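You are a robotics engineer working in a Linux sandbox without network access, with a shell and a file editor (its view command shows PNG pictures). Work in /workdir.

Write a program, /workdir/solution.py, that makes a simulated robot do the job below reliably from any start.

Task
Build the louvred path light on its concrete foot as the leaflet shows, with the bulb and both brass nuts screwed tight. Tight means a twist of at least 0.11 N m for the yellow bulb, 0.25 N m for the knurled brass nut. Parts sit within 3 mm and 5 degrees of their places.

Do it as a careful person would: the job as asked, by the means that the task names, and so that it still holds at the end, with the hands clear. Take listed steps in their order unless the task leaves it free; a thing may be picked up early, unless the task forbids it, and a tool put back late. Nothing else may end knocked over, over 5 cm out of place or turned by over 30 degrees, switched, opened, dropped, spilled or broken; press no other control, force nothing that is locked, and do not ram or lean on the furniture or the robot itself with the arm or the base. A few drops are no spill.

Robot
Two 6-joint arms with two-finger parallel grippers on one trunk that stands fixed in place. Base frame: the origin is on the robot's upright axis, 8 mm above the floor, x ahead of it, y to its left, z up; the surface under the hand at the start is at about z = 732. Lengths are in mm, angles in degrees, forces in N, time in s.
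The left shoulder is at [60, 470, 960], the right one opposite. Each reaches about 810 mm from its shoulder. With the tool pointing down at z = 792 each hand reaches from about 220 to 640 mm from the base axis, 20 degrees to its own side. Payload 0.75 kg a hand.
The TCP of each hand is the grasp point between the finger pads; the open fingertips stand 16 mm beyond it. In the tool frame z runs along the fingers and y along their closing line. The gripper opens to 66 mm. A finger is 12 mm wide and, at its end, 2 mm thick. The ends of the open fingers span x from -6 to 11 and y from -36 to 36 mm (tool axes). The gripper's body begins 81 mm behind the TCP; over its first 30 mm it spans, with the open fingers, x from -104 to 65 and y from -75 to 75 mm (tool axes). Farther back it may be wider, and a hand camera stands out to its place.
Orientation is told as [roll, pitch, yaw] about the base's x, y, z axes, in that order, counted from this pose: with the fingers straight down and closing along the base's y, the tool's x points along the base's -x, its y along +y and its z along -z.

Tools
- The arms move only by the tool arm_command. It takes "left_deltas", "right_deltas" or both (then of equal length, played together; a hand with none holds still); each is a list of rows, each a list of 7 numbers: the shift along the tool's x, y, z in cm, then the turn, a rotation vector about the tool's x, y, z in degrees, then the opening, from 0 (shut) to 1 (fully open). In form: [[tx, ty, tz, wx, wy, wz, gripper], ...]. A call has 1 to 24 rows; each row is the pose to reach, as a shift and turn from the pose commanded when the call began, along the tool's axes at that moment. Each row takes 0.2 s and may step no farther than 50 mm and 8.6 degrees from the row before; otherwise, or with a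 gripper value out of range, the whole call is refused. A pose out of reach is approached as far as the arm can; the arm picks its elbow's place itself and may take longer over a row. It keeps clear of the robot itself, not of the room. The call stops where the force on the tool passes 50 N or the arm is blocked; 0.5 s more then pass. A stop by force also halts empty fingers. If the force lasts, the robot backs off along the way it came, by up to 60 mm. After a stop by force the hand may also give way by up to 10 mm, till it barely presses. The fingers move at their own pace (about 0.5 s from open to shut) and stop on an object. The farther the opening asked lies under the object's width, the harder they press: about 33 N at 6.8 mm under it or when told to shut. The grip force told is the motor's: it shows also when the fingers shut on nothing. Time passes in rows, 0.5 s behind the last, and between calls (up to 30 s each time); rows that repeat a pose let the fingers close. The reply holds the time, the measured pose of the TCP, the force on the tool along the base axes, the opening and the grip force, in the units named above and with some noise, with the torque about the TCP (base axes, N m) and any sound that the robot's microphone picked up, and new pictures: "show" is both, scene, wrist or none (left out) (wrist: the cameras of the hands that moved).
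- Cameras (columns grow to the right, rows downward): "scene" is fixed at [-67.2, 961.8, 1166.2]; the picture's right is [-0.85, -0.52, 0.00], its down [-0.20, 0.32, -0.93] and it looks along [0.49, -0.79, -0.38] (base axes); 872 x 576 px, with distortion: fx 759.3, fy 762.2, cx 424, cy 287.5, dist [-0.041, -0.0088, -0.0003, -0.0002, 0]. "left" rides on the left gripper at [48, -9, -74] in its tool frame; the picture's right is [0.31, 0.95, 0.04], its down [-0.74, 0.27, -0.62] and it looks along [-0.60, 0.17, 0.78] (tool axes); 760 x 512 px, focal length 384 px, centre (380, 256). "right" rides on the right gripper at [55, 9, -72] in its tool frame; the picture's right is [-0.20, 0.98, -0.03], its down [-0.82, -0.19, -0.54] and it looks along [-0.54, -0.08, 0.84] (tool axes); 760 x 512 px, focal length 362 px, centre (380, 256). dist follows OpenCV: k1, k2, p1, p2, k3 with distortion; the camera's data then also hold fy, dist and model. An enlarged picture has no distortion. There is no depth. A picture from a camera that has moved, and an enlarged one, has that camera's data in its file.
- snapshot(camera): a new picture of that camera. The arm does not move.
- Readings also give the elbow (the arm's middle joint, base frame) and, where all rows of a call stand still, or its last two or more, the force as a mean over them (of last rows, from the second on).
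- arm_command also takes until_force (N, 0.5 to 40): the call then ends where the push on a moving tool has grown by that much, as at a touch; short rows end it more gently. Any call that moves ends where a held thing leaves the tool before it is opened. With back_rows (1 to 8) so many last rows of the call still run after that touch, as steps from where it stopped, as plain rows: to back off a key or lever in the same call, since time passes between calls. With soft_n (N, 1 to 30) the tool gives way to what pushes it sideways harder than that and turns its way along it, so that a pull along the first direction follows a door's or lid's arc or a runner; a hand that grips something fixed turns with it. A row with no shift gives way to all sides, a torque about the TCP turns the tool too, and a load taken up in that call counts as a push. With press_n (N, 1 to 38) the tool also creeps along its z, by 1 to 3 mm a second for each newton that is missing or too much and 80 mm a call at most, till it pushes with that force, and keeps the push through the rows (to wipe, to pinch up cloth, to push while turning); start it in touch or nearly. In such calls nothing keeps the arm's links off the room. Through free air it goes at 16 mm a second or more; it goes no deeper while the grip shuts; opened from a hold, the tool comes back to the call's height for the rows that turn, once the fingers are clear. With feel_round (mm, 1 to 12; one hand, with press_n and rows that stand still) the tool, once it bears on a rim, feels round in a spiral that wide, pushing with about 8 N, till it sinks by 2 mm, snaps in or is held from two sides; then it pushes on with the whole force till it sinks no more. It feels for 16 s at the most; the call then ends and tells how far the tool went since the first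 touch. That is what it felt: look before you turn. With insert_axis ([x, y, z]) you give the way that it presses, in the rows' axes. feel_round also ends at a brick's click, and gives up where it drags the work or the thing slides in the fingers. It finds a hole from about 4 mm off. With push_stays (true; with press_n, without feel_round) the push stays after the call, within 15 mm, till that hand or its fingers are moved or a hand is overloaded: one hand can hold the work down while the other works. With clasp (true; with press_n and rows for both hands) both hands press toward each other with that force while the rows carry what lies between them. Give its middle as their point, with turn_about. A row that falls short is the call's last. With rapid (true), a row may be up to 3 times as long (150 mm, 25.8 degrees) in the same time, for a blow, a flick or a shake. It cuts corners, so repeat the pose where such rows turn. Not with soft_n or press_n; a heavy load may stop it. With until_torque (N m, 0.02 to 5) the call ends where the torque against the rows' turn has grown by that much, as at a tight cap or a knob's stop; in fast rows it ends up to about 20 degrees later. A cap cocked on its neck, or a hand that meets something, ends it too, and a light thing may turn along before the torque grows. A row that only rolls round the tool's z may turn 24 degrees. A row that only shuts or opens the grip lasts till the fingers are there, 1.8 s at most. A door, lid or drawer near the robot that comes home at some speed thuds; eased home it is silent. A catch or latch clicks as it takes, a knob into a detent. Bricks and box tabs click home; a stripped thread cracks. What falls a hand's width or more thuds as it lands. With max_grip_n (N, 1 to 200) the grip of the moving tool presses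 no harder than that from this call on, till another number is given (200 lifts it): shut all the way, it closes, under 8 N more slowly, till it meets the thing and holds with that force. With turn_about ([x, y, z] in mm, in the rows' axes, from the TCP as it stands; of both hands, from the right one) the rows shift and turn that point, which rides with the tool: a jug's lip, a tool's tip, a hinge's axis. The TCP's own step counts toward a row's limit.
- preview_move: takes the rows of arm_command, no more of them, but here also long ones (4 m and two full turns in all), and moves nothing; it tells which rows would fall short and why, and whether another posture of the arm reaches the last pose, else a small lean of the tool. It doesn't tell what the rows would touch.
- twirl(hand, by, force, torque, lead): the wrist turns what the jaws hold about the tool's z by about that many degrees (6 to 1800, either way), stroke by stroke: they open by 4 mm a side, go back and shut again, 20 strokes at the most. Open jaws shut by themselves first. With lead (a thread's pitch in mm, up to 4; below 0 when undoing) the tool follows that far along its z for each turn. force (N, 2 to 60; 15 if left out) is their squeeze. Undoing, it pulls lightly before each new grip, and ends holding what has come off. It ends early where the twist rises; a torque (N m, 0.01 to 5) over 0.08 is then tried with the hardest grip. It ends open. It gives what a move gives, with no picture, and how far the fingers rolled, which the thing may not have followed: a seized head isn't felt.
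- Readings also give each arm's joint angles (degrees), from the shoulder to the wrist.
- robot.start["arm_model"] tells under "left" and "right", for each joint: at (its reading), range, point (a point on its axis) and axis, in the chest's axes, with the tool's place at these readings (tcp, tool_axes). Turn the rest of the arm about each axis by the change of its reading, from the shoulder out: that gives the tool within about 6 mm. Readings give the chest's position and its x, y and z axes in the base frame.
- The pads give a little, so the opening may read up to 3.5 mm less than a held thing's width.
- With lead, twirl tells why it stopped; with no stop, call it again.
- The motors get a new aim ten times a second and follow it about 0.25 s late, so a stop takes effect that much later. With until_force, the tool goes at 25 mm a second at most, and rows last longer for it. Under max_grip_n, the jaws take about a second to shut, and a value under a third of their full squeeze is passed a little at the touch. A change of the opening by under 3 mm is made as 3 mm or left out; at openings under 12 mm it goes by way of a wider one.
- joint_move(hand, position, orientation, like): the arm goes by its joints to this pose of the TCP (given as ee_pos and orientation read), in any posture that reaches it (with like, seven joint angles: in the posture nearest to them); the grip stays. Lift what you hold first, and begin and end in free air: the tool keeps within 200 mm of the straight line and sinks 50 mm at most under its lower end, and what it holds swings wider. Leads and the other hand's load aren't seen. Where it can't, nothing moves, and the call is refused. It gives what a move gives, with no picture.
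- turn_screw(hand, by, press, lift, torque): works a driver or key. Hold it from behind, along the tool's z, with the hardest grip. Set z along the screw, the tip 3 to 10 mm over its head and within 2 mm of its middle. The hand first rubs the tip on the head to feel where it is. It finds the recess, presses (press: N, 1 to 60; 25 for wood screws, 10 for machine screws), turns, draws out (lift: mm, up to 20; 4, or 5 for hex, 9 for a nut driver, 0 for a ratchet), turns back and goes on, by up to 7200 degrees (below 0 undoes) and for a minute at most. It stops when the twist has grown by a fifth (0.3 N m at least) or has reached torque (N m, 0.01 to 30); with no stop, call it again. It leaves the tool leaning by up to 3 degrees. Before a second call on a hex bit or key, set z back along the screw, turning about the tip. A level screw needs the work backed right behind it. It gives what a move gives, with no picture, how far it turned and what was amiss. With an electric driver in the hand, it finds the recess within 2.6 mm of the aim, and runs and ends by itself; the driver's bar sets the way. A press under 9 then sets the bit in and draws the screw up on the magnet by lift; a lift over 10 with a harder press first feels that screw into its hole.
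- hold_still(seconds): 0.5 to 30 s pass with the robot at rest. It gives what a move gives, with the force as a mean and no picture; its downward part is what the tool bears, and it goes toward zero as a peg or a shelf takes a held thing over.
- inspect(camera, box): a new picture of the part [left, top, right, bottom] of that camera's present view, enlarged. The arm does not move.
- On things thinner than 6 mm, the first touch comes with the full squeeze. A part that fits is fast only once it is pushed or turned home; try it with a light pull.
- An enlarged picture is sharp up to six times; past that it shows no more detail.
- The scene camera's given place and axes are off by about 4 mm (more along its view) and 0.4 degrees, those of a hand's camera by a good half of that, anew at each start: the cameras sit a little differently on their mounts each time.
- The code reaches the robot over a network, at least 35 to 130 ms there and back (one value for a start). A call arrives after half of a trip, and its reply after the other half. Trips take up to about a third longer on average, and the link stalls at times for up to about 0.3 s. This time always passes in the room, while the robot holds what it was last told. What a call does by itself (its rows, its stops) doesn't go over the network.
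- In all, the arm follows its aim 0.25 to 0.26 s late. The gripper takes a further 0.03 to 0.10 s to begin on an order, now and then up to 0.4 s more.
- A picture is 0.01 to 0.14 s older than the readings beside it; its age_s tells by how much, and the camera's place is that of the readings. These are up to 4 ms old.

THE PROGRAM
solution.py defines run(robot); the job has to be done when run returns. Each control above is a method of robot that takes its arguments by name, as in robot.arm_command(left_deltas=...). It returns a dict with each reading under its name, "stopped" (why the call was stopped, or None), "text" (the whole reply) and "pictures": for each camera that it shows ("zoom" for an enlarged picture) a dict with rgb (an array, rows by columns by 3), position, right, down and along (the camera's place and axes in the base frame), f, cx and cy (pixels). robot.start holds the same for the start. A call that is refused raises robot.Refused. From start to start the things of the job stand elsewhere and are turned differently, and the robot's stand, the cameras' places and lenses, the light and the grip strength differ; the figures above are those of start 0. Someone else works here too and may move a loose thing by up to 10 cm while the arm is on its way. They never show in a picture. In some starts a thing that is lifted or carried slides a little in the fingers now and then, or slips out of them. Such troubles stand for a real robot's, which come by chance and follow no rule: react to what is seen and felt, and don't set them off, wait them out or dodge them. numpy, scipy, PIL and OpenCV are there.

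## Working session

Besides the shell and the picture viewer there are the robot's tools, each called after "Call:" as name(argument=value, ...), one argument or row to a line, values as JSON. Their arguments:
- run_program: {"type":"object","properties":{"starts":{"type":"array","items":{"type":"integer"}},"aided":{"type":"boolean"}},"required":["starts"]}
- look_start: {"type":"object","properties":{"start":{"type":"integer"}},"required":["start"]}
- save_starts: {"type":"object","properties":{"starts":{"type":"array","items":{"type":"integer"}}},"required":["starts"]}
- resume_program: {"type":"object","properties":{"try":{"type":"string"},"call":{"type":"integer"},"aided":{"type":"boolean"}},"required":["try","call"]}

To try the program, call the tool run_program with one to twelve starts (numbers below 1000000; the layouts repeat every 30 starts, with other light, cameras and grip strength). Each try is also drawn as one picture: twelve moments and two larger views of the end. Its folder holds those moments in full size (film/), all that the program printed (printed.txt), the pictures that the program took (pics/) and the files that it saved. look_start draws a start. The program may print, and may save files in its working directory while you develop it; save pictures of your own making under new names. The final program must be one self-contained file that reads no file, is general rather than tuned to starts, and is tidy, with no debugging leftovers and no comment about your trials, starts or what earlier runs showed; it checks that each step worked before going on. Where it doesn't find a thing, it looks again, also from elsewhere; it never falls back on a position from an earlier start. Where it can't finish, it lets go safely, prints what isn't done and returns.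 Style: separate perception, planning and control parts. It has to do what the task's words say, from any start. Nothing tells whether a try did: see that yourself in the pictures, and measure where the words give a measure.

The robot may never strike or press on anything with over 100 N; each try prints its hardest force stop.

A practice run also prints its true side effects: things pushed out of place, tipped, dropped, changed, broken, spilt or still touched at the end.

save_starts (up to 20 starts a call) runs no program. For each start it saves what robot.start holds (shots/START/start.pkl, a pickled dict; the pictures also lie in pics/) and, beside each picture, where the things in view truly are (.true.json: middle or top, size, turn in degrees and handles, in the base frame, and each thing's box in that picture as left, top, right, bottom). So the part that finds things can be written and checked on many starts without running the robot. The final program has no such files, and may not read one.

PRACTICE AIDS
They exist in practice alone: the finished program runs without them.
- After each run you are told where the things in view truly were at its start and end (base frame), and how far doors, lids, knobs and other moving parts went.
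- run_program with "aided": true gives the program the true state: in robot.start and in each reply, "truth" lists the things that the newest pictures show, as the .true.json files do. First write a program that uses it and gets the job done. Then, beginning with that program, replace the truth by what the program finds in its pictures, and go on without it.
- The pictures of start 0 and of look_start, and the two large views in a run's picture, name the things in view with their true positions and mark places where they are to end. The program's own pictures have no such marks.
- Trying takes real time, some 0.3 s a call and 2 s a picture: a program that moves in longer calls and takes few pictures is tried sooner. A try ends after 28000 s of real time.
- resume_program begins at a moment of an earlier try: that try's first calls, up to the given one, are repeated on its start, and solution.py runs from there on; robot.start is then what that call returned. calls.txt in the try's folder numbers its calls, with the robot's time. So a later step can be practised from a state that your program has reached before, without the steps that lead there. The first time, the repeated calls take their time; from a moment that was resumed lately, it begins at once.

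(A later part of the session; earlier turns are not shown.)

Call:
run_program(
  starts=[1,5,8,9],
)

```text
start 1: the program ran to its end; ended at 1390 s after 860 calls; force stops 0; side effects: none; picture: runs/028_start1/film.png
truly, at the start (base frame, mm): concrete lamp foot middle [520.0, 225.0, 820.0], turned -86.0 degrees; tinted lamp jar middle [585.0, 323.0, 793.0], turned 17.0 degrees; white spacer tube middle [658.0, 154.0, 763.0], turned -37.0 degrees; white spacer tube middle [350.0, 280.0, 763.0], turned 147.0 degrees; green louvre ring middle [346.0, 454.0, 757.0], turned -66.0 degrees; white spacer tube middle [578.0, -115.0, 763.0], turned 126.0 degrees; white spacer tube middle [436.0, -97.0, 763.0], turned -39.0 degrees; green louvre ring middle [545.0, 486.0, 757.0], turned -27.0 degrees; white spacer tube middle [420.0, -149.0, 763.0], turned -47.0 degrees; white spacer tube middle [541.0, 130.0, 763.0], turned -154.0 degrees; black lamp hood middle [593.0, 5.0, 772.0], turned -18.0 degrees; yellow bulb middle [415.0, 327.0, 766.0], turned 122.0 degrees; knurled brass nut middle [386.0, 103.0, 756.0], turned 163.0 degrees; knurled brass nut middle [488.0, -57.0, 756.0], turned 96.0 degrees; path light board middle [500.0, 203.0, 749.0], turned -82.0 degrees
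truly, at the end (base frame, mm): concrete lamp foot middle [433.0, 215.0, 820.0], turned -112.0 degrees; green louvre ring middle [433.0, 216.0, 811.0], turned -112.0 degrees; green louvre ring middle [434.0, 216.0, 843.0], turned -112.0 degrees; black lamp hood middle [434.0, 216.0, 890.0], turned -112.0 degrees; knurled brass nut middle [416.0, 174.0, 891.0], turned 29.0 degrees; knurled brass nut middle [450.0, 257.0, 892.0], turned 151.0 degrees; path light board middle [500.0, 200.0, 749.0], turned -81.0 degrees; black lamp holder middle [587.0, 737.0, 766.0], turned -104.0 degrees
Stopped because the nut cannot be grasped. Not done: nut.

start 5: the program ran to its end; ended at 1128 s after 691 calls; force stops 0; side effects: none; picture: runs/028_start5/film.png
truly, at the start (base frame, mm): concrete lamp foot middle [489.0, 163.0, 822.0], turned -77.0 degrees; tinted lamp jar middle [576.0, 294.0, 796.0], turned 45.0 degrees; white spacer tube middle [374.0, -125.0, 754.0], turned 52.0 degrees; white spacer tube middle [657.0, 192.0, 746.0], turned 97.0 degrees; green louvre ring middle [336.0, 432.0, 760.0], turned 135.0 degrees; white spacer tube middle [553.0, -110.0, 765.0], turned 108.0 degrees; white spacer tube middle [378.0, -15.0, 765.0], turned 35.0 degrees; green louvre ring middle [577.0, 495.0, 757.0], turned -129.0 degrees; white spacer tube middle [473.0, 311.0, 765.0], turned -8.0 degrees; white spacer tube middle [464.0, 28.0, 765.0], turned 112.0 degrees; black lamp hood middle [571.0, 2.0, 774.0], turned 171.0 degrees; yellow bulb middle [341.0, 282.0, 768.0], turned 4.0 degrees; knurled brass nut middle [640.0, -84.0, 759.0], turned 22.0 degrees; knurled brass nut middle [483.0, -135.0, 759.0], turned 109.0 degrees; path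 light board middle [492.0, 174.0, 751.0], turned -81.0 degrees
truly, at the end (base frame, mm): concrete lamp foot middle [404.0, 172.0, 822.0], turned -98.0 degrees; tinted lamp jar middle [405.0, 171.0, 835.0], turned 5.0 degrees; white spacer tube middle [399.0, 128.0, 836.0], turned 169.0 degrees; white spacer tube middle [657.0, 192.0, 746.0], turned 97.0 degrees; green louvre ring middle [404.0, 171.0, 813.0], turned 82.0 degrees; white spacer tube middle [411.0, 215.0, 868.0], turned 120.0 degrees; white spacer tube middle [411.0, 215.0, 836.0], turned 3.0 degrees; green louvre ring middle [404.0, 171.0, 845.0], turned 81.0 degrees; white spacer tube middle [398.0, 126.0, 804.0], turned -116.0 degrees; black lamp hood middle [571.0, 2.0, 774.0], turned 171.0 degrees; knurled brass nut middle [640.0, -84.0, 759.0], turned 22.0 degrees; knurled brass nut middle [483.0, -135.0, 759.0], turned 109.0 degrees; black lamp holder middle [520.0, 668.0, 768.0], turned -68.0 degrees; black lamp holder middle [493.0, 733.0, 768.0], turned -68.0 degrees; amber bulb middle [596.0, 699.0, 771.0], turned -68.0 degrees; four-hole block middle [542.0, 715.0, 749.0], turned -68.0 degrees
Stopped because the tube cannot be grasped. Not done: tube, hood, nut, nut.

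start 8: the program ran to its end; ended at 1532 s after 986 calls; force stops 0; side effects: none; picture: runs/028_start8/film.png
truly, at the start (base frame, mm): concrete lamp foot middle [450.0, 107.0, 817.0], turned -97.0 degrees; tinted lamp jar middle [568.0, 237.0, 790.0], turned 146.0 degrees; white spacer tube middle [295.0, 89.0, 760.0], turned -80.0 degrees; white spacer tube middle [546.0, 9.0, 760.0], turned -34.0 degrees; green louvre ring middle [322.0, 325.0, 754.0], turned -16.0 degrees; white spacer tube middle [326.0, -138.0, 760.0], turned 129.0 degrees; white spacer tube middle [324.0, -209.0, 760.0], turned 159.0 degrees; green louvre ring middle [580.0, 385.0, 751.0], turned -131.0 degrees; white spacer tube middle [563.0, 46.0, 760.0], turned -69.0 degrees; white spacer tube middle [348.0, -73.0, 760.0], turned 145.0 degrees; black lamp hood middle [490.0, -104.0, 769.0], turned -96.0 degrees; yellow bulb middle [558.0, 103.0, 760.0], turned 137.0 degrees; knurled brass nut middle [325.0, -271.0, 742.0], turned 28.0 degrees; knurled brass nut middle [421.0, -178.0, 753.0], turned 99.0 degrees; path light board middle [427.0, 89.0, 746.0], turned -87.0 degrees
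truly, at the end (base frame, mm): concrete lamp foot middle [415.0, 184.0, 817.0], turned -129.0 degrees; green louvre ring middle [415.0, 184.0, 808.0], turned -128.0 degrees; green louvre ring middle [416.0, 184.0, 840.0], turned -129.0 degrees; black lamp hood middle [415.0, 183.0, 886.0], turned -129.0 degrees; knurled brass nut middle [443.0, 219.0, 891.0], turned -54.0 degrees; knurled brass nut middle [387.0, 149.0, 888.0], turned -68.0 degrees; amber bulb middle [590.0, 578.0, 766.0], turned -115.0 degrees; four-hole block middle [565.0, 628.0, 744.0], turned -115.0 degrees; amber bulb middle [620.0, 641.0, 766.0], turned -115.0 degrees
Stopped because no nut is to be seen. Not done: nut.

start 9: the program ran to its end; ended at 1198 s after 945 calls; force stops 0; side effects: none; picture: runs/028_start9/film.png
truly, at the start (base frame, mm): concrete lamp foot middle [417.0, 245.0, 814.0], turned -71.0 degrees; tinted lamp jar middle [410.0, 367.0, 788.0], turned 104.0 degrees; white spacer tube middle [367.0, 60.0, 758.0], turned 3.0 degrees; white spacer tube middle [277.0, 55.0, 747.0], turned 90.0 degrees; green louvre ring middle [263.0, 440.0, 753.0], turned 88.0 degrees; white spacer tube middle [443.0, -121.0, 747.0], turned 136.0 degrees; white spacer tube middle [547.0, 153.0, 758.0], turned -43.0 degrees; green louvre ring middle [527.0, 444.0, 753.0], turned 170.0 degrees; white spacer tube middle [544.0, 272.0, 758.0], turned 78.0 degrees; white spacer tube middle [369.0, -136.0, 740.0], turned 1.0 degrees; black lamp hood middle [560.0, 9.0, 767.0], turned -126.0 degrees; yellow bulb middle [288.0, 247.0, 761.0], turned 113.0 degrees; knurled brass nut middle [261.0, 166.0, 740.0], turned -164.0 degrees; knurled brass nut middle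 [399.0, -24.0, 752.0], turned 135.0 degrees; path light board middle [417.0, 233.0, 745.0], turned -82.0 degrees
truly, at the end (base frame, mm): concrete lamp foot middle [452.0, 280.0, 814.0], turned 78.0 degrees; green louvre ring middle [452.0, 281.0, 836.0], turned -102.0 degrees; green louvre ring middle [452.0, 281.0, 805.0], turned -101.0 degrees; black lamp hood middle [452.0, 280.0, 881.0], turned 77.0 degrees; knurled brass nut middle [443.0, 238.0, 883.0], turned -32.0 degrees; knurled brass nut middle [463.0, 420.0, 752.0], turned -77.0 degrees; path light board middle [417.0, 233.0, 745.0], turned -82.0 degrees; black lamp holder middle [457.0, 764.0, 761.0], turned -101.0 degrees; amber bulb middle [536.0, 749.0, 764.0], turned -101.0 degrees
Stopped because the foot cannot be grasped. Not done: nut, nut.
```

```bash
cd /workdir; cat > dev/sm <<'E'
#!/bin/bash
# short account of each try of a run
n=${1:-$(ls /workdir/runs | tail -1 | cut -c1-3)}
for d in /workdir/runs/$n*; do echo "== $(basename $d) $(grep MARK $d/log.txt | awk '{printf "%s%s ",substr($3,1,1),$1}')"; grep 'TROUBLE\|!!\|tight' $d/log.txt | grep -v 'torque grew' | sed 's/; the commanded.*//; s/ 0\./ ./g; s/  */ /g' | cut -c1-150 | uniq -f1 | head -${2:-12}; done
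E
chmod +x dev/sm; dev/sm
```

```text
== 028_start1 b18 j147 t178 t211 r244 t270 t304 r336 t362 t417 h446 n473 n580 
137 tight .06 .15 .11 .09 .05 .02 .22 .21 .26 .29
570 tight .09 .12 .13 .17 .19 .23 .23 .23 .22 .23 .22 .24 .20 .20 .15 .22 .26 .24 .26 .30 .25 .31 .33 .31 .28 .33 .31
664 TROUBLE the thread does not take
667 TROUBLE the nut is not where it was
691 TROUBLE no nut is to be seen
715 TROUBLE the nut cannot be grasped
== 028_start5 b18 j178 t239 t272 r305 t331 t362 r393 t419 t474 
168 tight .14 .09 .05 .02 .08 .13 -0.00 .15 .13 .10 .08 .06 .10 .05 .15 .11 .02 .11 .10 .13 .11 .15 .11 .14 .07 .45
182 TROUBLE the jar is not where it was
474 TROUBLE the tube cannot be grasped
== 028_start8 b18 j192 t223 t256 r290 t315 t346 r377 t402 t431 h486 n513 n635 
51 TROUBLE the bulb is not where it was
182 tight .25 .27
626 tight .19 .17 .22 .25 .20 .26 .24 .21 .28 .28 .29 .36 .39 .33 .36 .33 .38 .32
665 TROUBLE the nut is not where it was
758 !! stopped in row 5 (left hand): the held thing left the tool
809 not tight -0.06 -0.02 -0.02 -0.06 -0.02 .00 -0.04 -0.02 -0.03 -0.03 .00 -0.00 -0.06 -0.02 -0.04 -0.02 -0.06 -0.02 .00 -0.05 -0.02 -0.08 -0.04 -0.0
813 TROUBLE the thread does not come tight
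817 TROUBLE the nut is not where it was
841 TROUBLE no nut is to be seen
== 028_start9 b18 j151 t182 t215 r249 t275 t306 r337 t363 t393 h423 n450 
141 tight .11 .09 .07 -0.00 .14 .03 -0.08 -0.07 .10 -0.02 .15 .05 .14 .15 -0.02 .13 .05 -0.05 .13 .15 .00 -0.01 -0.06 -0.06 .07 .40
570 not tight .11 .20 .17 .16 .17 .24 .18 .22 .18 .20 .25 .22 .10 .21 .03 .20 .20 .20 .11 .15 .18 .22 .18 .17 .21 .23 .15 .13 .19 .13 .13 .22 .13 .18 
574 TROUBLE the thread does not come tight
637 not tight .21 .17 .18 .21 .20 .18 .19 .18 .17 .26 .19 .21 .16 .20 .26 .22 .18 .19 .27 .19 .19 .14 .21 .22 .19 .21 .17 .19 .20 .18 .19 .20 .18 .18 
641 TROUBLE the thread does not come tight
704 not tight .16 .24 .26 .16 .18 .23 .16 .22 .23 .18 .27 .16 .25 .24 .26 .20 .27 .15 .20 .26 .24 .20 .28 .24 .12 .24 .21 .27 .16 .16 .22 .14 .24 .20 
708 TROUBLE the thread does not come tight
720 !! stopped in row 9 (left hand): the held thing left the tool
771 not tight .01 -0.02 .00 .02 -0.04 .01 -0.06 -0.05 -0.01 -0.01 -0.06 .04 -0.06 -0.02 .02 .02 -0.11 -0.00 -0.05 .00 .01 -0.09 .03 -0.08 .01 -0.07 -0
775 TROUBLE the thread does not come tight
779 TROUBLE the nut is not where it was
823 TROUBLE the nut did not go onto its seat
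```

```bash
cd /workdir && ls && wc -l src/* && cat dev/use dev/build.sh dev/sm dev/lg dev/ed.py
```

```text
dev
pics
runs
shots
solution.py
src
start0
   227 src/a_geometry.py
   206 src/a_shapes.py
   316 src/b_calibration.py
   130 src/c_outline.py
   267 src/d_finding.py
   133 src/e_paths.py
   302 src/f_grasps.py
   142 src/g_control.py
   262 src/h_handling.py
   198 src/i_job.py
  2183 total
#!/bin/bash
# builds, and points solution.py at the debug build; optional: run and call to resume
cd /workdir; dev/build.sh; python3 -c "import sys; sys.path.insert(0,'dev'); import sol" || exit
{ echo "import sys; sys.path.insert(0,'/workdir/dev')"; echo "import sol"; [ -n "$1" ] && echo "sol.RESUME=('$1',$2)"; echo "def run(robot): sol.run(robot)"; } > solution.py
#!/bin/bash
# joins the parts into one file; with a second argument the debug lines go
cd /workdir; python3 - "${1:-dev/sol.py}" "$2" <<'PY'
import glob,sys
s='\n\n\n'.join(open(f).read().strip('\n') for f in sorted(glob.glob('src/*.py')))+'\n'
if sys.argv[2]: s=''.join(l for l in s.splitlines(True) if not l.rstrip().endswith('#D'))
else: s+='\n\n'+open('dev/dbg.py').read()
open(sys.argv[1],'w').write(s)
PY
#!/bin/bash
# short account of each try of a run
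n=${1:-$(ls /workdir/runs | tail -1 | cut -c1-3)}
for d in /workdir/runs/$n*; do echo "== $(basename $d) $(grep MARK $d/log.txt | awk '{printf "%s%s ",substr($3,1,1),$1}')"; grep 'TROUBLE\|!!\|tight' $d/log.txt | grep -v 'torque grew' | sed 's/; the commanded.*//; s/ 0\./ ./g; s/  */ /g' | cut -c1-150 | uniq -f1 | head -${2:-12}; done
#!/bin/bash
# shows the newest run's log
d=${1:-$(ls -d /workdir/runs/* | tail -1)}; sed 's/{}//; s/np.float64//g; s/np.int64//g' $d/log.txt | awk '{gsub(/ +/," ");gsub(/\[ /,"[");gsub(/ \]/,"]")}1'
rm -f /workdir/dev/m.png; cp $d/m.png /workdir/dev/m.png 2>/dev/null; true
def sub(f,a,b,n=1):
    import glob
    f=glob.glob(f'/workdir/src/{f}*')[0] if '/' not in f else f
    s=open(f).read(); assert a in s,(f,a); open(f,'w').write(s.replace(a,b,n))
def between(f,a,b,new):
    """replaces from a up to (not including) b"""
    import glob
    f=glob.glob(f'/workdir/src/{f}*')[0] if '/' not in f else f
    s=open(f).read(); i=s.index(a); j=s.index(b,i+1) if b else len(s); open(f,'w').write(s[:i]+new+s[j:])
```

```bash
cd /workdir && cat src/a_geometry.py src/a_shapes.py
```

```text
"""Builds the louvred path light with two soft-jointed arms.

Parts of this file: geometry and kinematics, perception, planning, control, the job.
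Lengths are in mm and angles in degrees; a pose is a 4 x 4 matrix in the base frame.
"""
import itertools
from dataclasses import dataclass, field, replace
from functools import cached_property

import cv2
import numpy as np
from scipy import ndimage
from scipy.spatial import ConvexHull, cKDTree
from scipy.spatial.transform import Rotation

# =====================================================================================
# Geometry and kinematics
# =====================================================================================

HANDS = ("left", "right")
UP = np.array([0.0, 0.0, 1.0])


def unit(v):
    return v / np.maximum(np.linalg.norm(v, axis=-1, keepdims=True), 1e-12)


def norm(v):
    return np.linalg.norm(v, axis=-1)


def wrap(angle, period=360.0):
    return (angle + period / 2) % period - period / 2


def heading(v):
    return np.degrees(np.arctan2(v[..., 1], v[..., 0]))


def angle_between(a, b):
    return np.degrees(np.arccos(np.clip((unit(a) * unit(b)).sum(-1), -1, 1)))


def turn(axis, angle):
    """Pose(s) turned about the axis "x", "y" or "z"."""
    a = np.radians(np.asarray(angle, float))
    i, j = {"x": (1, 2), "y": (2, 0), "z": (0, 1)}[axis]
    pose = np.tile(np.eye(4), a.shape + (1, 1))
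    pose[..., i, i] = pose[..., j, j] = np.cos(a)
    pose[..., j, i] = np.sin(a)
    pose[..., i, j] = -np.sin(a)
    return pose


def shift(offset):
    offset = np.asarray(offset, float)
    pose = np.tile(np.eye(4), offset.shape[:-1] + (1, 1))
    pose[..., :3, 3] = offset
    return pose


def make_pose(rotation, position):
    pose = shift(position)
    pose[..., :3, :3] = rotation
    return pose


def twist(step):
    """Pose from a shift and a rotation vector."""
    return make_pose(Rotation.from_rotvec(step[3:], degrees=True).as_matrix(), step[:3])


def rotation_vector(pose):
    return Rotation.from_matrix(pose[..., :3, :3]).as_rotvec(degrees=True)


def inverse(pose):
    return np.linalg.inv(pose)


def apply(pose, points):
    return np.asarray(points, float) @ pose[:3, :3].T + pose[:3, 3]


def raised(pose, height):
    return shift(UP * height) @ pose


def blend(a, b, t):
    """The pose at fraction t of the straight way from a to b."""
    partial = Rotation.from_rotvec(t * rotation_vector(inverse(a) @ b), degrees=True).as_matrix()
    return make_pose(a[:3, :3] @ partial, (1 - t) * a[:3, 3] + t * b[:3, 3])


def pose_along(axis, position, x_hint=(1.0, 0.0, 0.0)):
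    """A pose whose z is the axis and whose x is near the hint."""
    z = unit(np.asarray(axis, float))
    y = np.cross(z, x_hint)
    y = unit(y if norm(y) > 0.1 else np.cross(z, np.roll(x_hint, 1)))
    return make_pose(np.column_stack([np.cross(y, z), y, z]), position)


def nearest_rotation(matrix):
    u, _, vt = np.linalg.svd(matrix)
    return u @ vt


def circle(count):
    a = (np.arange(count) + 0.5) * 2 * np.pi / count
    return np.column_stack([np.cos(a), np.sin(a), np.zeros(count)])


def lattice(*axes):
    return np.stack(np.meshgrid(*axes, indexing="ij"), -1).reshape(-1, len(axes)).astype(float)


SHOULDER = {"left": np.array([60.0, 470.0, 960.0]), "right": np.array([60.0, -470.0, 960.0])}
JOINT_SIGN = {"left": np.array([-1.0, 1, 1, -1, 1, -1]), "right": np.ones(6)}
UPPER_ARM = np.array([59.55, 0.0, 300.0])
FOREARM = 300.0
WRIST_TO_TCP = 199.9
FINGERS_DOWN = turn("y", 180)


def link_poses(hand, joints):
    """Poses of the shoulder, elbow, wrist and tool for joint angles of shape (..., 6)."""
    a = np.moveaxis(np.asarray(joints, float) * JOINT_SIGN[hand], -1, 0)
    shoulder = shift(SHOULDER[hand]) @ turn("z", a[0]) @ turn("y", a[1])
    elbow = shoulder @ shift(UPPER_ARM) @ turn("y", a[2] - 90)
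    wrist = elbow @ shift([FOREARM, 0, 0]) @ turn("x", a[3]) @ turn("y", a[4])
    tool = wrist @ turn("x", a[5]) @ shift([WRIST_TO_TCP, 0, 0]) @ turn("y", 90)
    return shoulder, elbow, wrist, tool


def forward(hand, joints):
    return link_poses(hand, joints)[3]


def solve_joints(hand, tool):
    """Elbow-up joint angles for tool pose(s); NaN where the wrist is out of reach."""
    w = tool[..., :3, 3] - WRIST_TO_TCP * tool[..., :3, 2] - SHOULDER[hand]
    upper, span = norm(UPPER_ARM), norm(w)
    crank = np.degrees(np.arctan2(UPPER_ARM[0], UPPER_ARM[2]))

    def corner(a, b, opposite):
        return np.degrees(np.arccos(np.clip((a * a + b * b - opposite ** 2) / (2 * a * b), -1, 1)))

    waist = heading(w)
    lift = np.degrees(np.arctan2(norm(w[..., :2]), w[..., 2])) - corner(upper, span, FOREARM) - crank
    bend = 180 - corner(upper, FOREARM, span) + crank
    m = turn("y", 90 - lift - bend) @ turn("z", -waist) @ tool @ turn("y", -90)
    wrist = np.degrees([np.arctan2(m[..., 1, 0], -m[..., 2, 0]), np.arccos(np.clip(m[..., 0, 0], -1, 1)),
                        np.arctan2(m[..., 0, 1], m[..., 0, 2])])
    joints = np.stack([waist, lift, bend, *wrist], -1) * JOINT_SIGN[hand]
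    return np.where((span < upper + FOREARM)[..., None], joints, np.nan)


def gravity_torques(hand, joints):
    """Rough torque (N m) that the arm's own weight puts on each joint."""
    shoulder, elbow, wrist, tool = link_poses(hand, joints)
    masses = [(0.8, apply(shoulder, 0.68 * UPPER_ARM)), (0.75, apply(elbow, [186, 0, 0])),
              (0.9, apply(tool, [-12, 0, -115]))]
    hinges = [(shoulder, 1, 0), (elbow, 1, 1), (elbow, 0, 2), (wrist, 1, 2), (tool, 2, 2)]
    torques = [0.0]
    for link, axis, first in hinges:
        moment = sum(mass * (centre - link[:3, 3]) for mass, centre in masses[first:])
        torques.append(9.81e-3 * (moment[0] * link[1, axis] - moment[1] * link[0, axis]))
    return np.array(torques) * JOINT_SIGN[hand]


def read_joints(reply, hand):
    """Joint readings, made finer with the readings of the tool and the elbow."""
    coarse = np.array(reply[hand + "_joint angles"], float)[[0, 1, 3, 4, 5, 6]]
    sway = np.array(reply["chest position"], float) - [0, 0, 960]
    rotation = Rotation.from_euler("xyz", reply[hand + "_orientation"], degrees=True).as_matrix()
    trials = coarse + np.vstack([np.zeros(6), 0.01 * np.eye(6)])
    _, elbow, _, tool = link_poses(hand, trials)
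    errors = np.hstack([trials - coarse,
                        0.7 * (tool[:, :3, 3] + sway - reply[hand + "_ee_pos"]),
                        0.1 * (elbow[:, :3, 3] + sway - reply[hand + "_elbow"]),
                        rotation_vector((tool @ FINGERS_DOWN)[:, :3, :3] @ rotation.T)])
    return coarse - np.linalg.lstsq((errors[1:] - errors[0]).T / 0.01, errors[0], rcond=None)[0]


class ArmModel:
    """Relates an arm's readings to where its tool and camera truly are.

    The errors are: six joint offsets, the give of four joints under gravity (per N m), the camera's
    shift and turn on its bracket, the shoulder's shift and turn, and the focal length's relative error.
    """

    SPREAD = np.array([2.0] * 3 + [4.0] * 3 + [0.04, 0.06, 0.4, 0.4] + [0.25] * 3 + [0.2] * 3
                      + [6.0] * 3 + [0.6, 0.6, 0.01] + [0.003])

    def __init__(self, hand, bracket):
        self.hand = hand
        self.bracket = bracket
        self.errors = np.zeros(len(self.SPREAD))
        self.expected = np.zeros(len(self.SPREAD))

    def joint_error(self, joints, errors=None):
        e = self.errors if errors is None else errors
        return e[:6] + np.r_[0, e[6:10], 0] * gravity_torques(self.hand, joints)

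    def true_joints(self, readings):
        return readings + self.joint_error(readings)

    def readings_for(self, joints):
        return joints - self.joint_error(joints - self.errors[:6])

    def mount(self, errors=None):
        """The camera's pose in the tool frame."""
        return self.bracket @ twist((self.errors if errors is None else errors)[10:16])

    def stand(self, errors=None):
        shoulder = shift(SHOULDER[self.hand])
        return shoulder @ twist((self.errors if errors is None else errors)[16:22]) @ inverse(shoulder)

    def camera(self, readings, errors=None):
        joints = readings + self.joint_error(readings, errors)
        return self.stand(errors) @ forward(self.hand, joints) @ self.mount(errors)

    def tool(self, joints):
        return self.stand() @ forward(self.hand, joints)

    def solve(self, tool):
        return solve_joints(self.hand, inverse(self.stand()) @ tool)
# =====================================================================================
# Shapes of the gripper and of the parts
# =====================================================================================


def slab_corners(slabs):
    """Corners of a convex piece given as cross-sections (z, x from, x to, y from, y to)."""
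    return np.array([(x, y, z) for z, *ends in slabs for x in ends[:2] for y in ends[2:]], float)


FULL_OPENING = 66.0
FINGERTIP = np.array([3.0, 0.0, 16.0])
FINGER_PIECES = [  # y counts from the finger's own tip outward
    slab_corners([(16.3, -2, 8.2, -0.2, 2.6), (-35, -20.3, 18.6, 4.8, 24.5), (-40, -22.5, 21, 5.3, 24.5)]),
    slab_corners([(-38, -22, 21.5, 5, 24.5), (-45, -24, 27, 5.5, 24.5), (-50, -25, 29, 6, 24.5),
                  (-55, -26, 28.5, 6, 24.5), (-60, -22, 24, 6, 24.5), (-81, -20, 23, 6, 24.5)])]
BODY_BOXES = np.array([[(-34, -79, -150), (34, 79, -78)], [(34, -36, -115), (74, 36, -60)],
                       [(-110, -28, -152), (-30, 28, -94)], [(-40, -45, -225), (40, 45, -150)]], float)
FOREARM_RADIUS = 45.0
FINGER_EDGES = np.array([[(-3.25, 0.32, 12), (-21.14, 5.24, -38)], [(8.82, 4.19, 12), (16.13, 19.75, -24)]])

ROD_OFFSET = 43.2


class Shape:
    """A turned part. A profile runs counter-clockwise round its section as (radius, height, is a rim).

    The twin is a second profile, a rod or a rod's hole, that stands on both sides on the x axis.
    """

    CELL = 0.25
    BORDER = 12.0

    def __init__(self, name, profile, twin=None):
        self.name, self.has_twins = name, twin is not None
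        self.bodies = [(np.zeros(3), np.array(profile, float))]
        if self.has_twins:
            self.bodies += [(np.array([side * ROD_OFFSET, 0, 0]), np.array(twin, float)) for side in (-1, 1)]
        self.radius, self.height = np.vstack([p for _, p in self.bodies])[:, :2].max(0)
        self.tables = [self._distance_table(p) for _, p in self.bodies]
        self.corners = np.vstack([self._corner_samples(*body) for body in self.bodies])
        self.flanks = np.vstack([self._flank_samples(*body, 0.35 * self.radius ** 0.5) for body in self.bodies])
        self.skin = np.vstack([(x, 0, z) + r * circle(int(1.5 * r) + 3) for body in self.bodies
                               for x, r, z, *_ in self._flank_samples(*body, 4.0, 0.0)])

    def _distance_table(self, profile):
        size = np.ceil((profile[:, :2].max(0) + [self.BORDER, 2 * self.BORDER]) / self.CELL).astype(int)
        solid = np.zeros(size[::-1], np.uint8)
        cv2.fillPoly(solid, [np.rint((profile[:, :2] + [0, self.BORDER]) / self.CELL).astype(np.int32)], 1)
        return self.CELL * (ndimage.distance_transform_edt(1 - solid) - ndimage.distance_transform_edt(solid) + solid)

    @staticmethod
    def _normals(profile):
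        return unit(np.diff(profile[:, :2], axis=0))[:, ::-1] * [1, -1]

    def _corner_samples(self, offset, profile):
        """Rows of (point, tangent, normal before, normal after, is a rim, is of a twin) round each corner."""
        normals, rows = np.pad(self._normals(profile), ((1, 1), (0, 0)), "edge"), []
        for (r, z, rim), before, after in zip(profile, normals, normals[1:]):
            ring = circle(int(14 * r ** 0.5))
            faces = [ring * n[0] + UP * n[1] for n in (before, after)]
            rows.append(np.hstack([offset + ring * r + UP * z, np.cross(UP, ring), *faces,
                                   np.tile([rim, offset.any()], (len(ring), 1))]))
        return np.vstack(rows)

    def _flank_samples(self, offset, profile, spacing, phase=0.5):
        """Rows of (x of the axis, radius, height, normal) along the profile."""
        rows = []
        for a, b, normal in zip(profile[:, :2], profile[1:, :2], self._normals(profile)):
            count = int(norm(b - a) / spacing + 1 - phase)
            rows += [(offset[0], *(a + (b - a) * (i + phase) / count), *normal) for i in range(count)]
        return np.array(rows).reshape(-1, 5)

    def distance(self, points):
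        """Signed distance of points, given in the part's frame."""
        distances = []
        for (offset, _), table in zip(self.bodies, self.tables):
            r = np.hypot(points[..., 0] - offset[0], points[..., 1]) / self.CELL
            z = (points[..., 2] + self.BORDER) / self.CELL
            col, row = np.minimum(r, table.shape[1] - 1), np.clip(z, 0, table.shape[0] - 1)
            distances.append(table[(row + 0.5).astype(int), (col + 0.5).astype(int)]
                             + self.CELL * np.hypot(r - col, z - row))
        return np.min(distances, 0)

    def contour(self, eye):
        """The lines that an eye sees: points, directions across the lines, and which are the twins'."""
        point, tangent, before, after, flags = np.split(self.corners, [3, 6, 9, 12], 1)
        front = [((eye - point) * n).sum(1) > 0 for n in (before, after)]
        shown = (front[0] != front[1]) | (front[0] & (flags[:, 0] > 0))
        points, across = [point[shown]], [unit(np.cross(tangent, eye - point))[shown]]
        twins = [flags[shown, 1] > 0]
        x, r, z, outward, upward = self.flanks[self.flanks[:, 3] > 0.05].T
        cosine = (r - upward / outward * (eye[2] - z)) / np.hypot(eye[0] - x, eye[1])
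        grazed = np.abs(cosine) < 0.95
        for side in (-1, 1):
            a = np.arctan2(eye[1], eye[0] - x) + side * np.arccos(np.clip(cosine, -1, 1))
            points.append(np.column_stack([x + r * np.cos(a), r * np.sin(a), z])[grazed])
            across.append(np.column_stack([outward * np.cos(a), outward * np.sin(a), upward])[grazed])
            twins.append(x[grazed] != 0)
        return np.vstack(points), np.vstack(across), np.concatenate(twins)


def sleeve(radius, height, bore, chamfer):
    return [(bore, chamfer, 1), (bore + chamfer, 0, 1), (radius, 0, 1), (radius, height, 1),
            (bore + chamfer, height, 1), (bore, height - chamfer, 1)]


FOOT_TOP, COLLAR_TOP, SOCKET_TOP, ROD_TOP = 37.5, 47.0, 60.0, 137.0
PLATE_BOTTOM, PLATE_TOP = 14.0, 16.8
GLOBE_RADIUS, GLOBE_HEIGHT = 16.75, 37.3

FOOT = Shape("foot", [(0, 0, 0), (58.5, 0, 1), (58.5, FOOT_TOP, 1), (55.75, FOOT_TOP, 1), (28, FOOT_TOP, 1),
                      (28, COLLAR_TOP, 1), (26.1, COLLAR_TOP, 1), (26.1, FOOT_TOP, 0), (13.25, FOOT_TOP, 1),
                      (13.25, SOCKET_TOP, 1), (7.75, SOCKET_TOP, 1), (6.75, 59, 1), (6.75, 45, 0), (0, 45, 0)],
             twin=[(0, FOOT_TOP, 0), (2.6, FOOT_TOP, 0), (2.6, ROD_TOP - 1.2, 0), (1.4, ROD_TOP, 0), (0, ROD_TOP, 0)])
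BULB = Shape("bulb", [(0, 0, 0), (2.7, 0, 0), (6, 4.5, 0), (6.1, 15.4, 1), (8.4, 17.6, 0), (12.7, 26.3, 1)]
             + [(GLOBE_RADIUS * np.cos(a), GLOBE_HEIGHT + GLOBE_RADIUS * np.sin(a), 0)
                for a in np.radians(np.arange(-30, 91, 10))])
JAR = Shape("jar", [(22, 0, 0), (24.3, 0, 1), (24.3, 11, 0), (26.6, 17, 0), (26.6, 84, 1), (24.3, 86.3, 1),
                    (0, 86.3, 0), (0, 83, 0), (22, 83, 0)])
TUBE = Shape("tube", sleeve(7.5, 28.2, 3.25, 1.0))
NUT = Shape("nut", sleeve(10.7, 15.0, 2.85, 1.05))
ROD_HOLE = [(4.0, PLATE_TOP, 0), (3.5, PLATE_TOP, 1), (3.5, PLATE_TOP - 0.4, 0)]
RING = Shape("ring", [(28.5, PLATE_BOTTOM, 0), (53.5, PLATE_BOTTOM, 0), (62, 0, 0), (64.6, 0, 1),
                      (55.5, PLATE_TOP, 1), (28.5, PLATE_TOP, 1), (28.5, PLATE_BOTTOM, 0)], twin=ROD_HOLE)
HOOD = Shape("hood", [(0, PLATE_BOTTOM, 0), (53.5, PLATE_BOTTOM, 0), (65, 0, 0), (67.5, 0, 1), (55.5, PLATE_TOP, 1),
                      (29.5, PLATE_TOP, 1), (8.5, 27.2, 1), (8.5, 42.2, 1), (5.75, 45, 1), (0, 45, 0)], twin=ROD_HOLE)
PEG = Shape("peg", [(0, 0, 0), (2.7, 0, 0), (2.7, 12, 1), (0, 12, 0)])
HOLDER = Shape("holder", sleeve(15.5, 11.0, 7.0, 0.2))

THREADS = {BULB: (8.0, 0.11), NUT: (5.0, 0.25)}  # the length to run down, and the twist (N m) that counts as tight

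BOARD_SIZE = np.array([290.0, 655.0, 11.3])
BOARD_FIXTURES = [(PEG, x, y) for x in (-93, -37) for y in (-269, -209, -162, -115)] + [(HOLDER, -98, 107)]


@dataclass(eq=False)
class Part:
    shape: Shape
    pose: np.ndarray
    scale: float

    @property
    def axis(self):
        return self.pose[:3, 2]

    @property
    def centre(self):
        return self.point(self.shape.height / 2)

    @property
    def size(self):
        """Radius of a ball round it."""
        return self.scale * np.hypot(self.shape.radius, self.shape.height / 2)

    @property
    def skin(self):
        return apply(self.pose, self.shape.skin * self.scale)

    def point(self, height, side=0):
        """A point on its axis, or on that of a rod or hole (side -1 or 1)."""
        return apply(self.pose, self.scale * np.array([side * ROD_OFFSET, 0, height]))

    def local(self, points):
        return (points - self.pose[:3, 3]) @ self.pose[:3, :3] / self.scale

    def distance(self, points):
        return self.scale * self.shape.distance(self.local(points))

    def at(self, pose):
        return replace(self, pose=pose)

    def hides(self, points, eye):
        """Which points it hides from the eye."""
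        rays = unit(eye - points)
        middle = ((self.centre - points) * rays).sum(1)
        half = np.sqrt(np.maximum(self.size ** 2 + middle ** 2 - norm(self.centre - points) ** 2, 0))
        near = np.flatnonzero((half > 0) & (middle + half > 0))
        first = np.maximum(middle - half, 0.5)[near, None]
        depths = first + ((middle + half)[near, None] - first) * np.linspace(0, 1, 40) ** 1.5
        hidden = np.zeros(len(points), bool)
        hidden[near] = (self.distance(points[near, None] + depths[..., None] * rays[near, None]) < -0.3).any(1)
        return hidden


@dataclass(frozen=True)
class Seat:
    """A part's place on the foot: on which rod (0: in the middle), how high, and where it meets its guide."""
    shape: Shape
    side: int
    height: float
    entry: float

    def pose(self, foot, height=None):
        return make_pose(foot.pose[:3, :3], foot.point(self.height if height is None else height, self.side))


def leaflet_seats():
    """The seats in the leaflet's order: bulb, jar, three times two tubes and a louvre or the hood, two nuts."""
    seats, level = [Seat(BULB, 0, 45.0, SOCKET_TOP - 2), Seat(JAR, 0, FOOT_TOP, COLLAR_TOP)], FOOT_TOP
    for plate in (RING, RING, HOOD):
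        seats += [Seat(TUBE, side, level, ROD_TOP) for side in (-1, 1)]
        level += TUBE.height - PLATE_BOTTOM
        seats.append(Seat(plate, 0, level, ROD_TOP - PLATE_BOTTOM))
        level += PLATE_TOP
    return seats + [Seat(NUT, side, level, ROD_TOP) for side in (-1, 1)]
```

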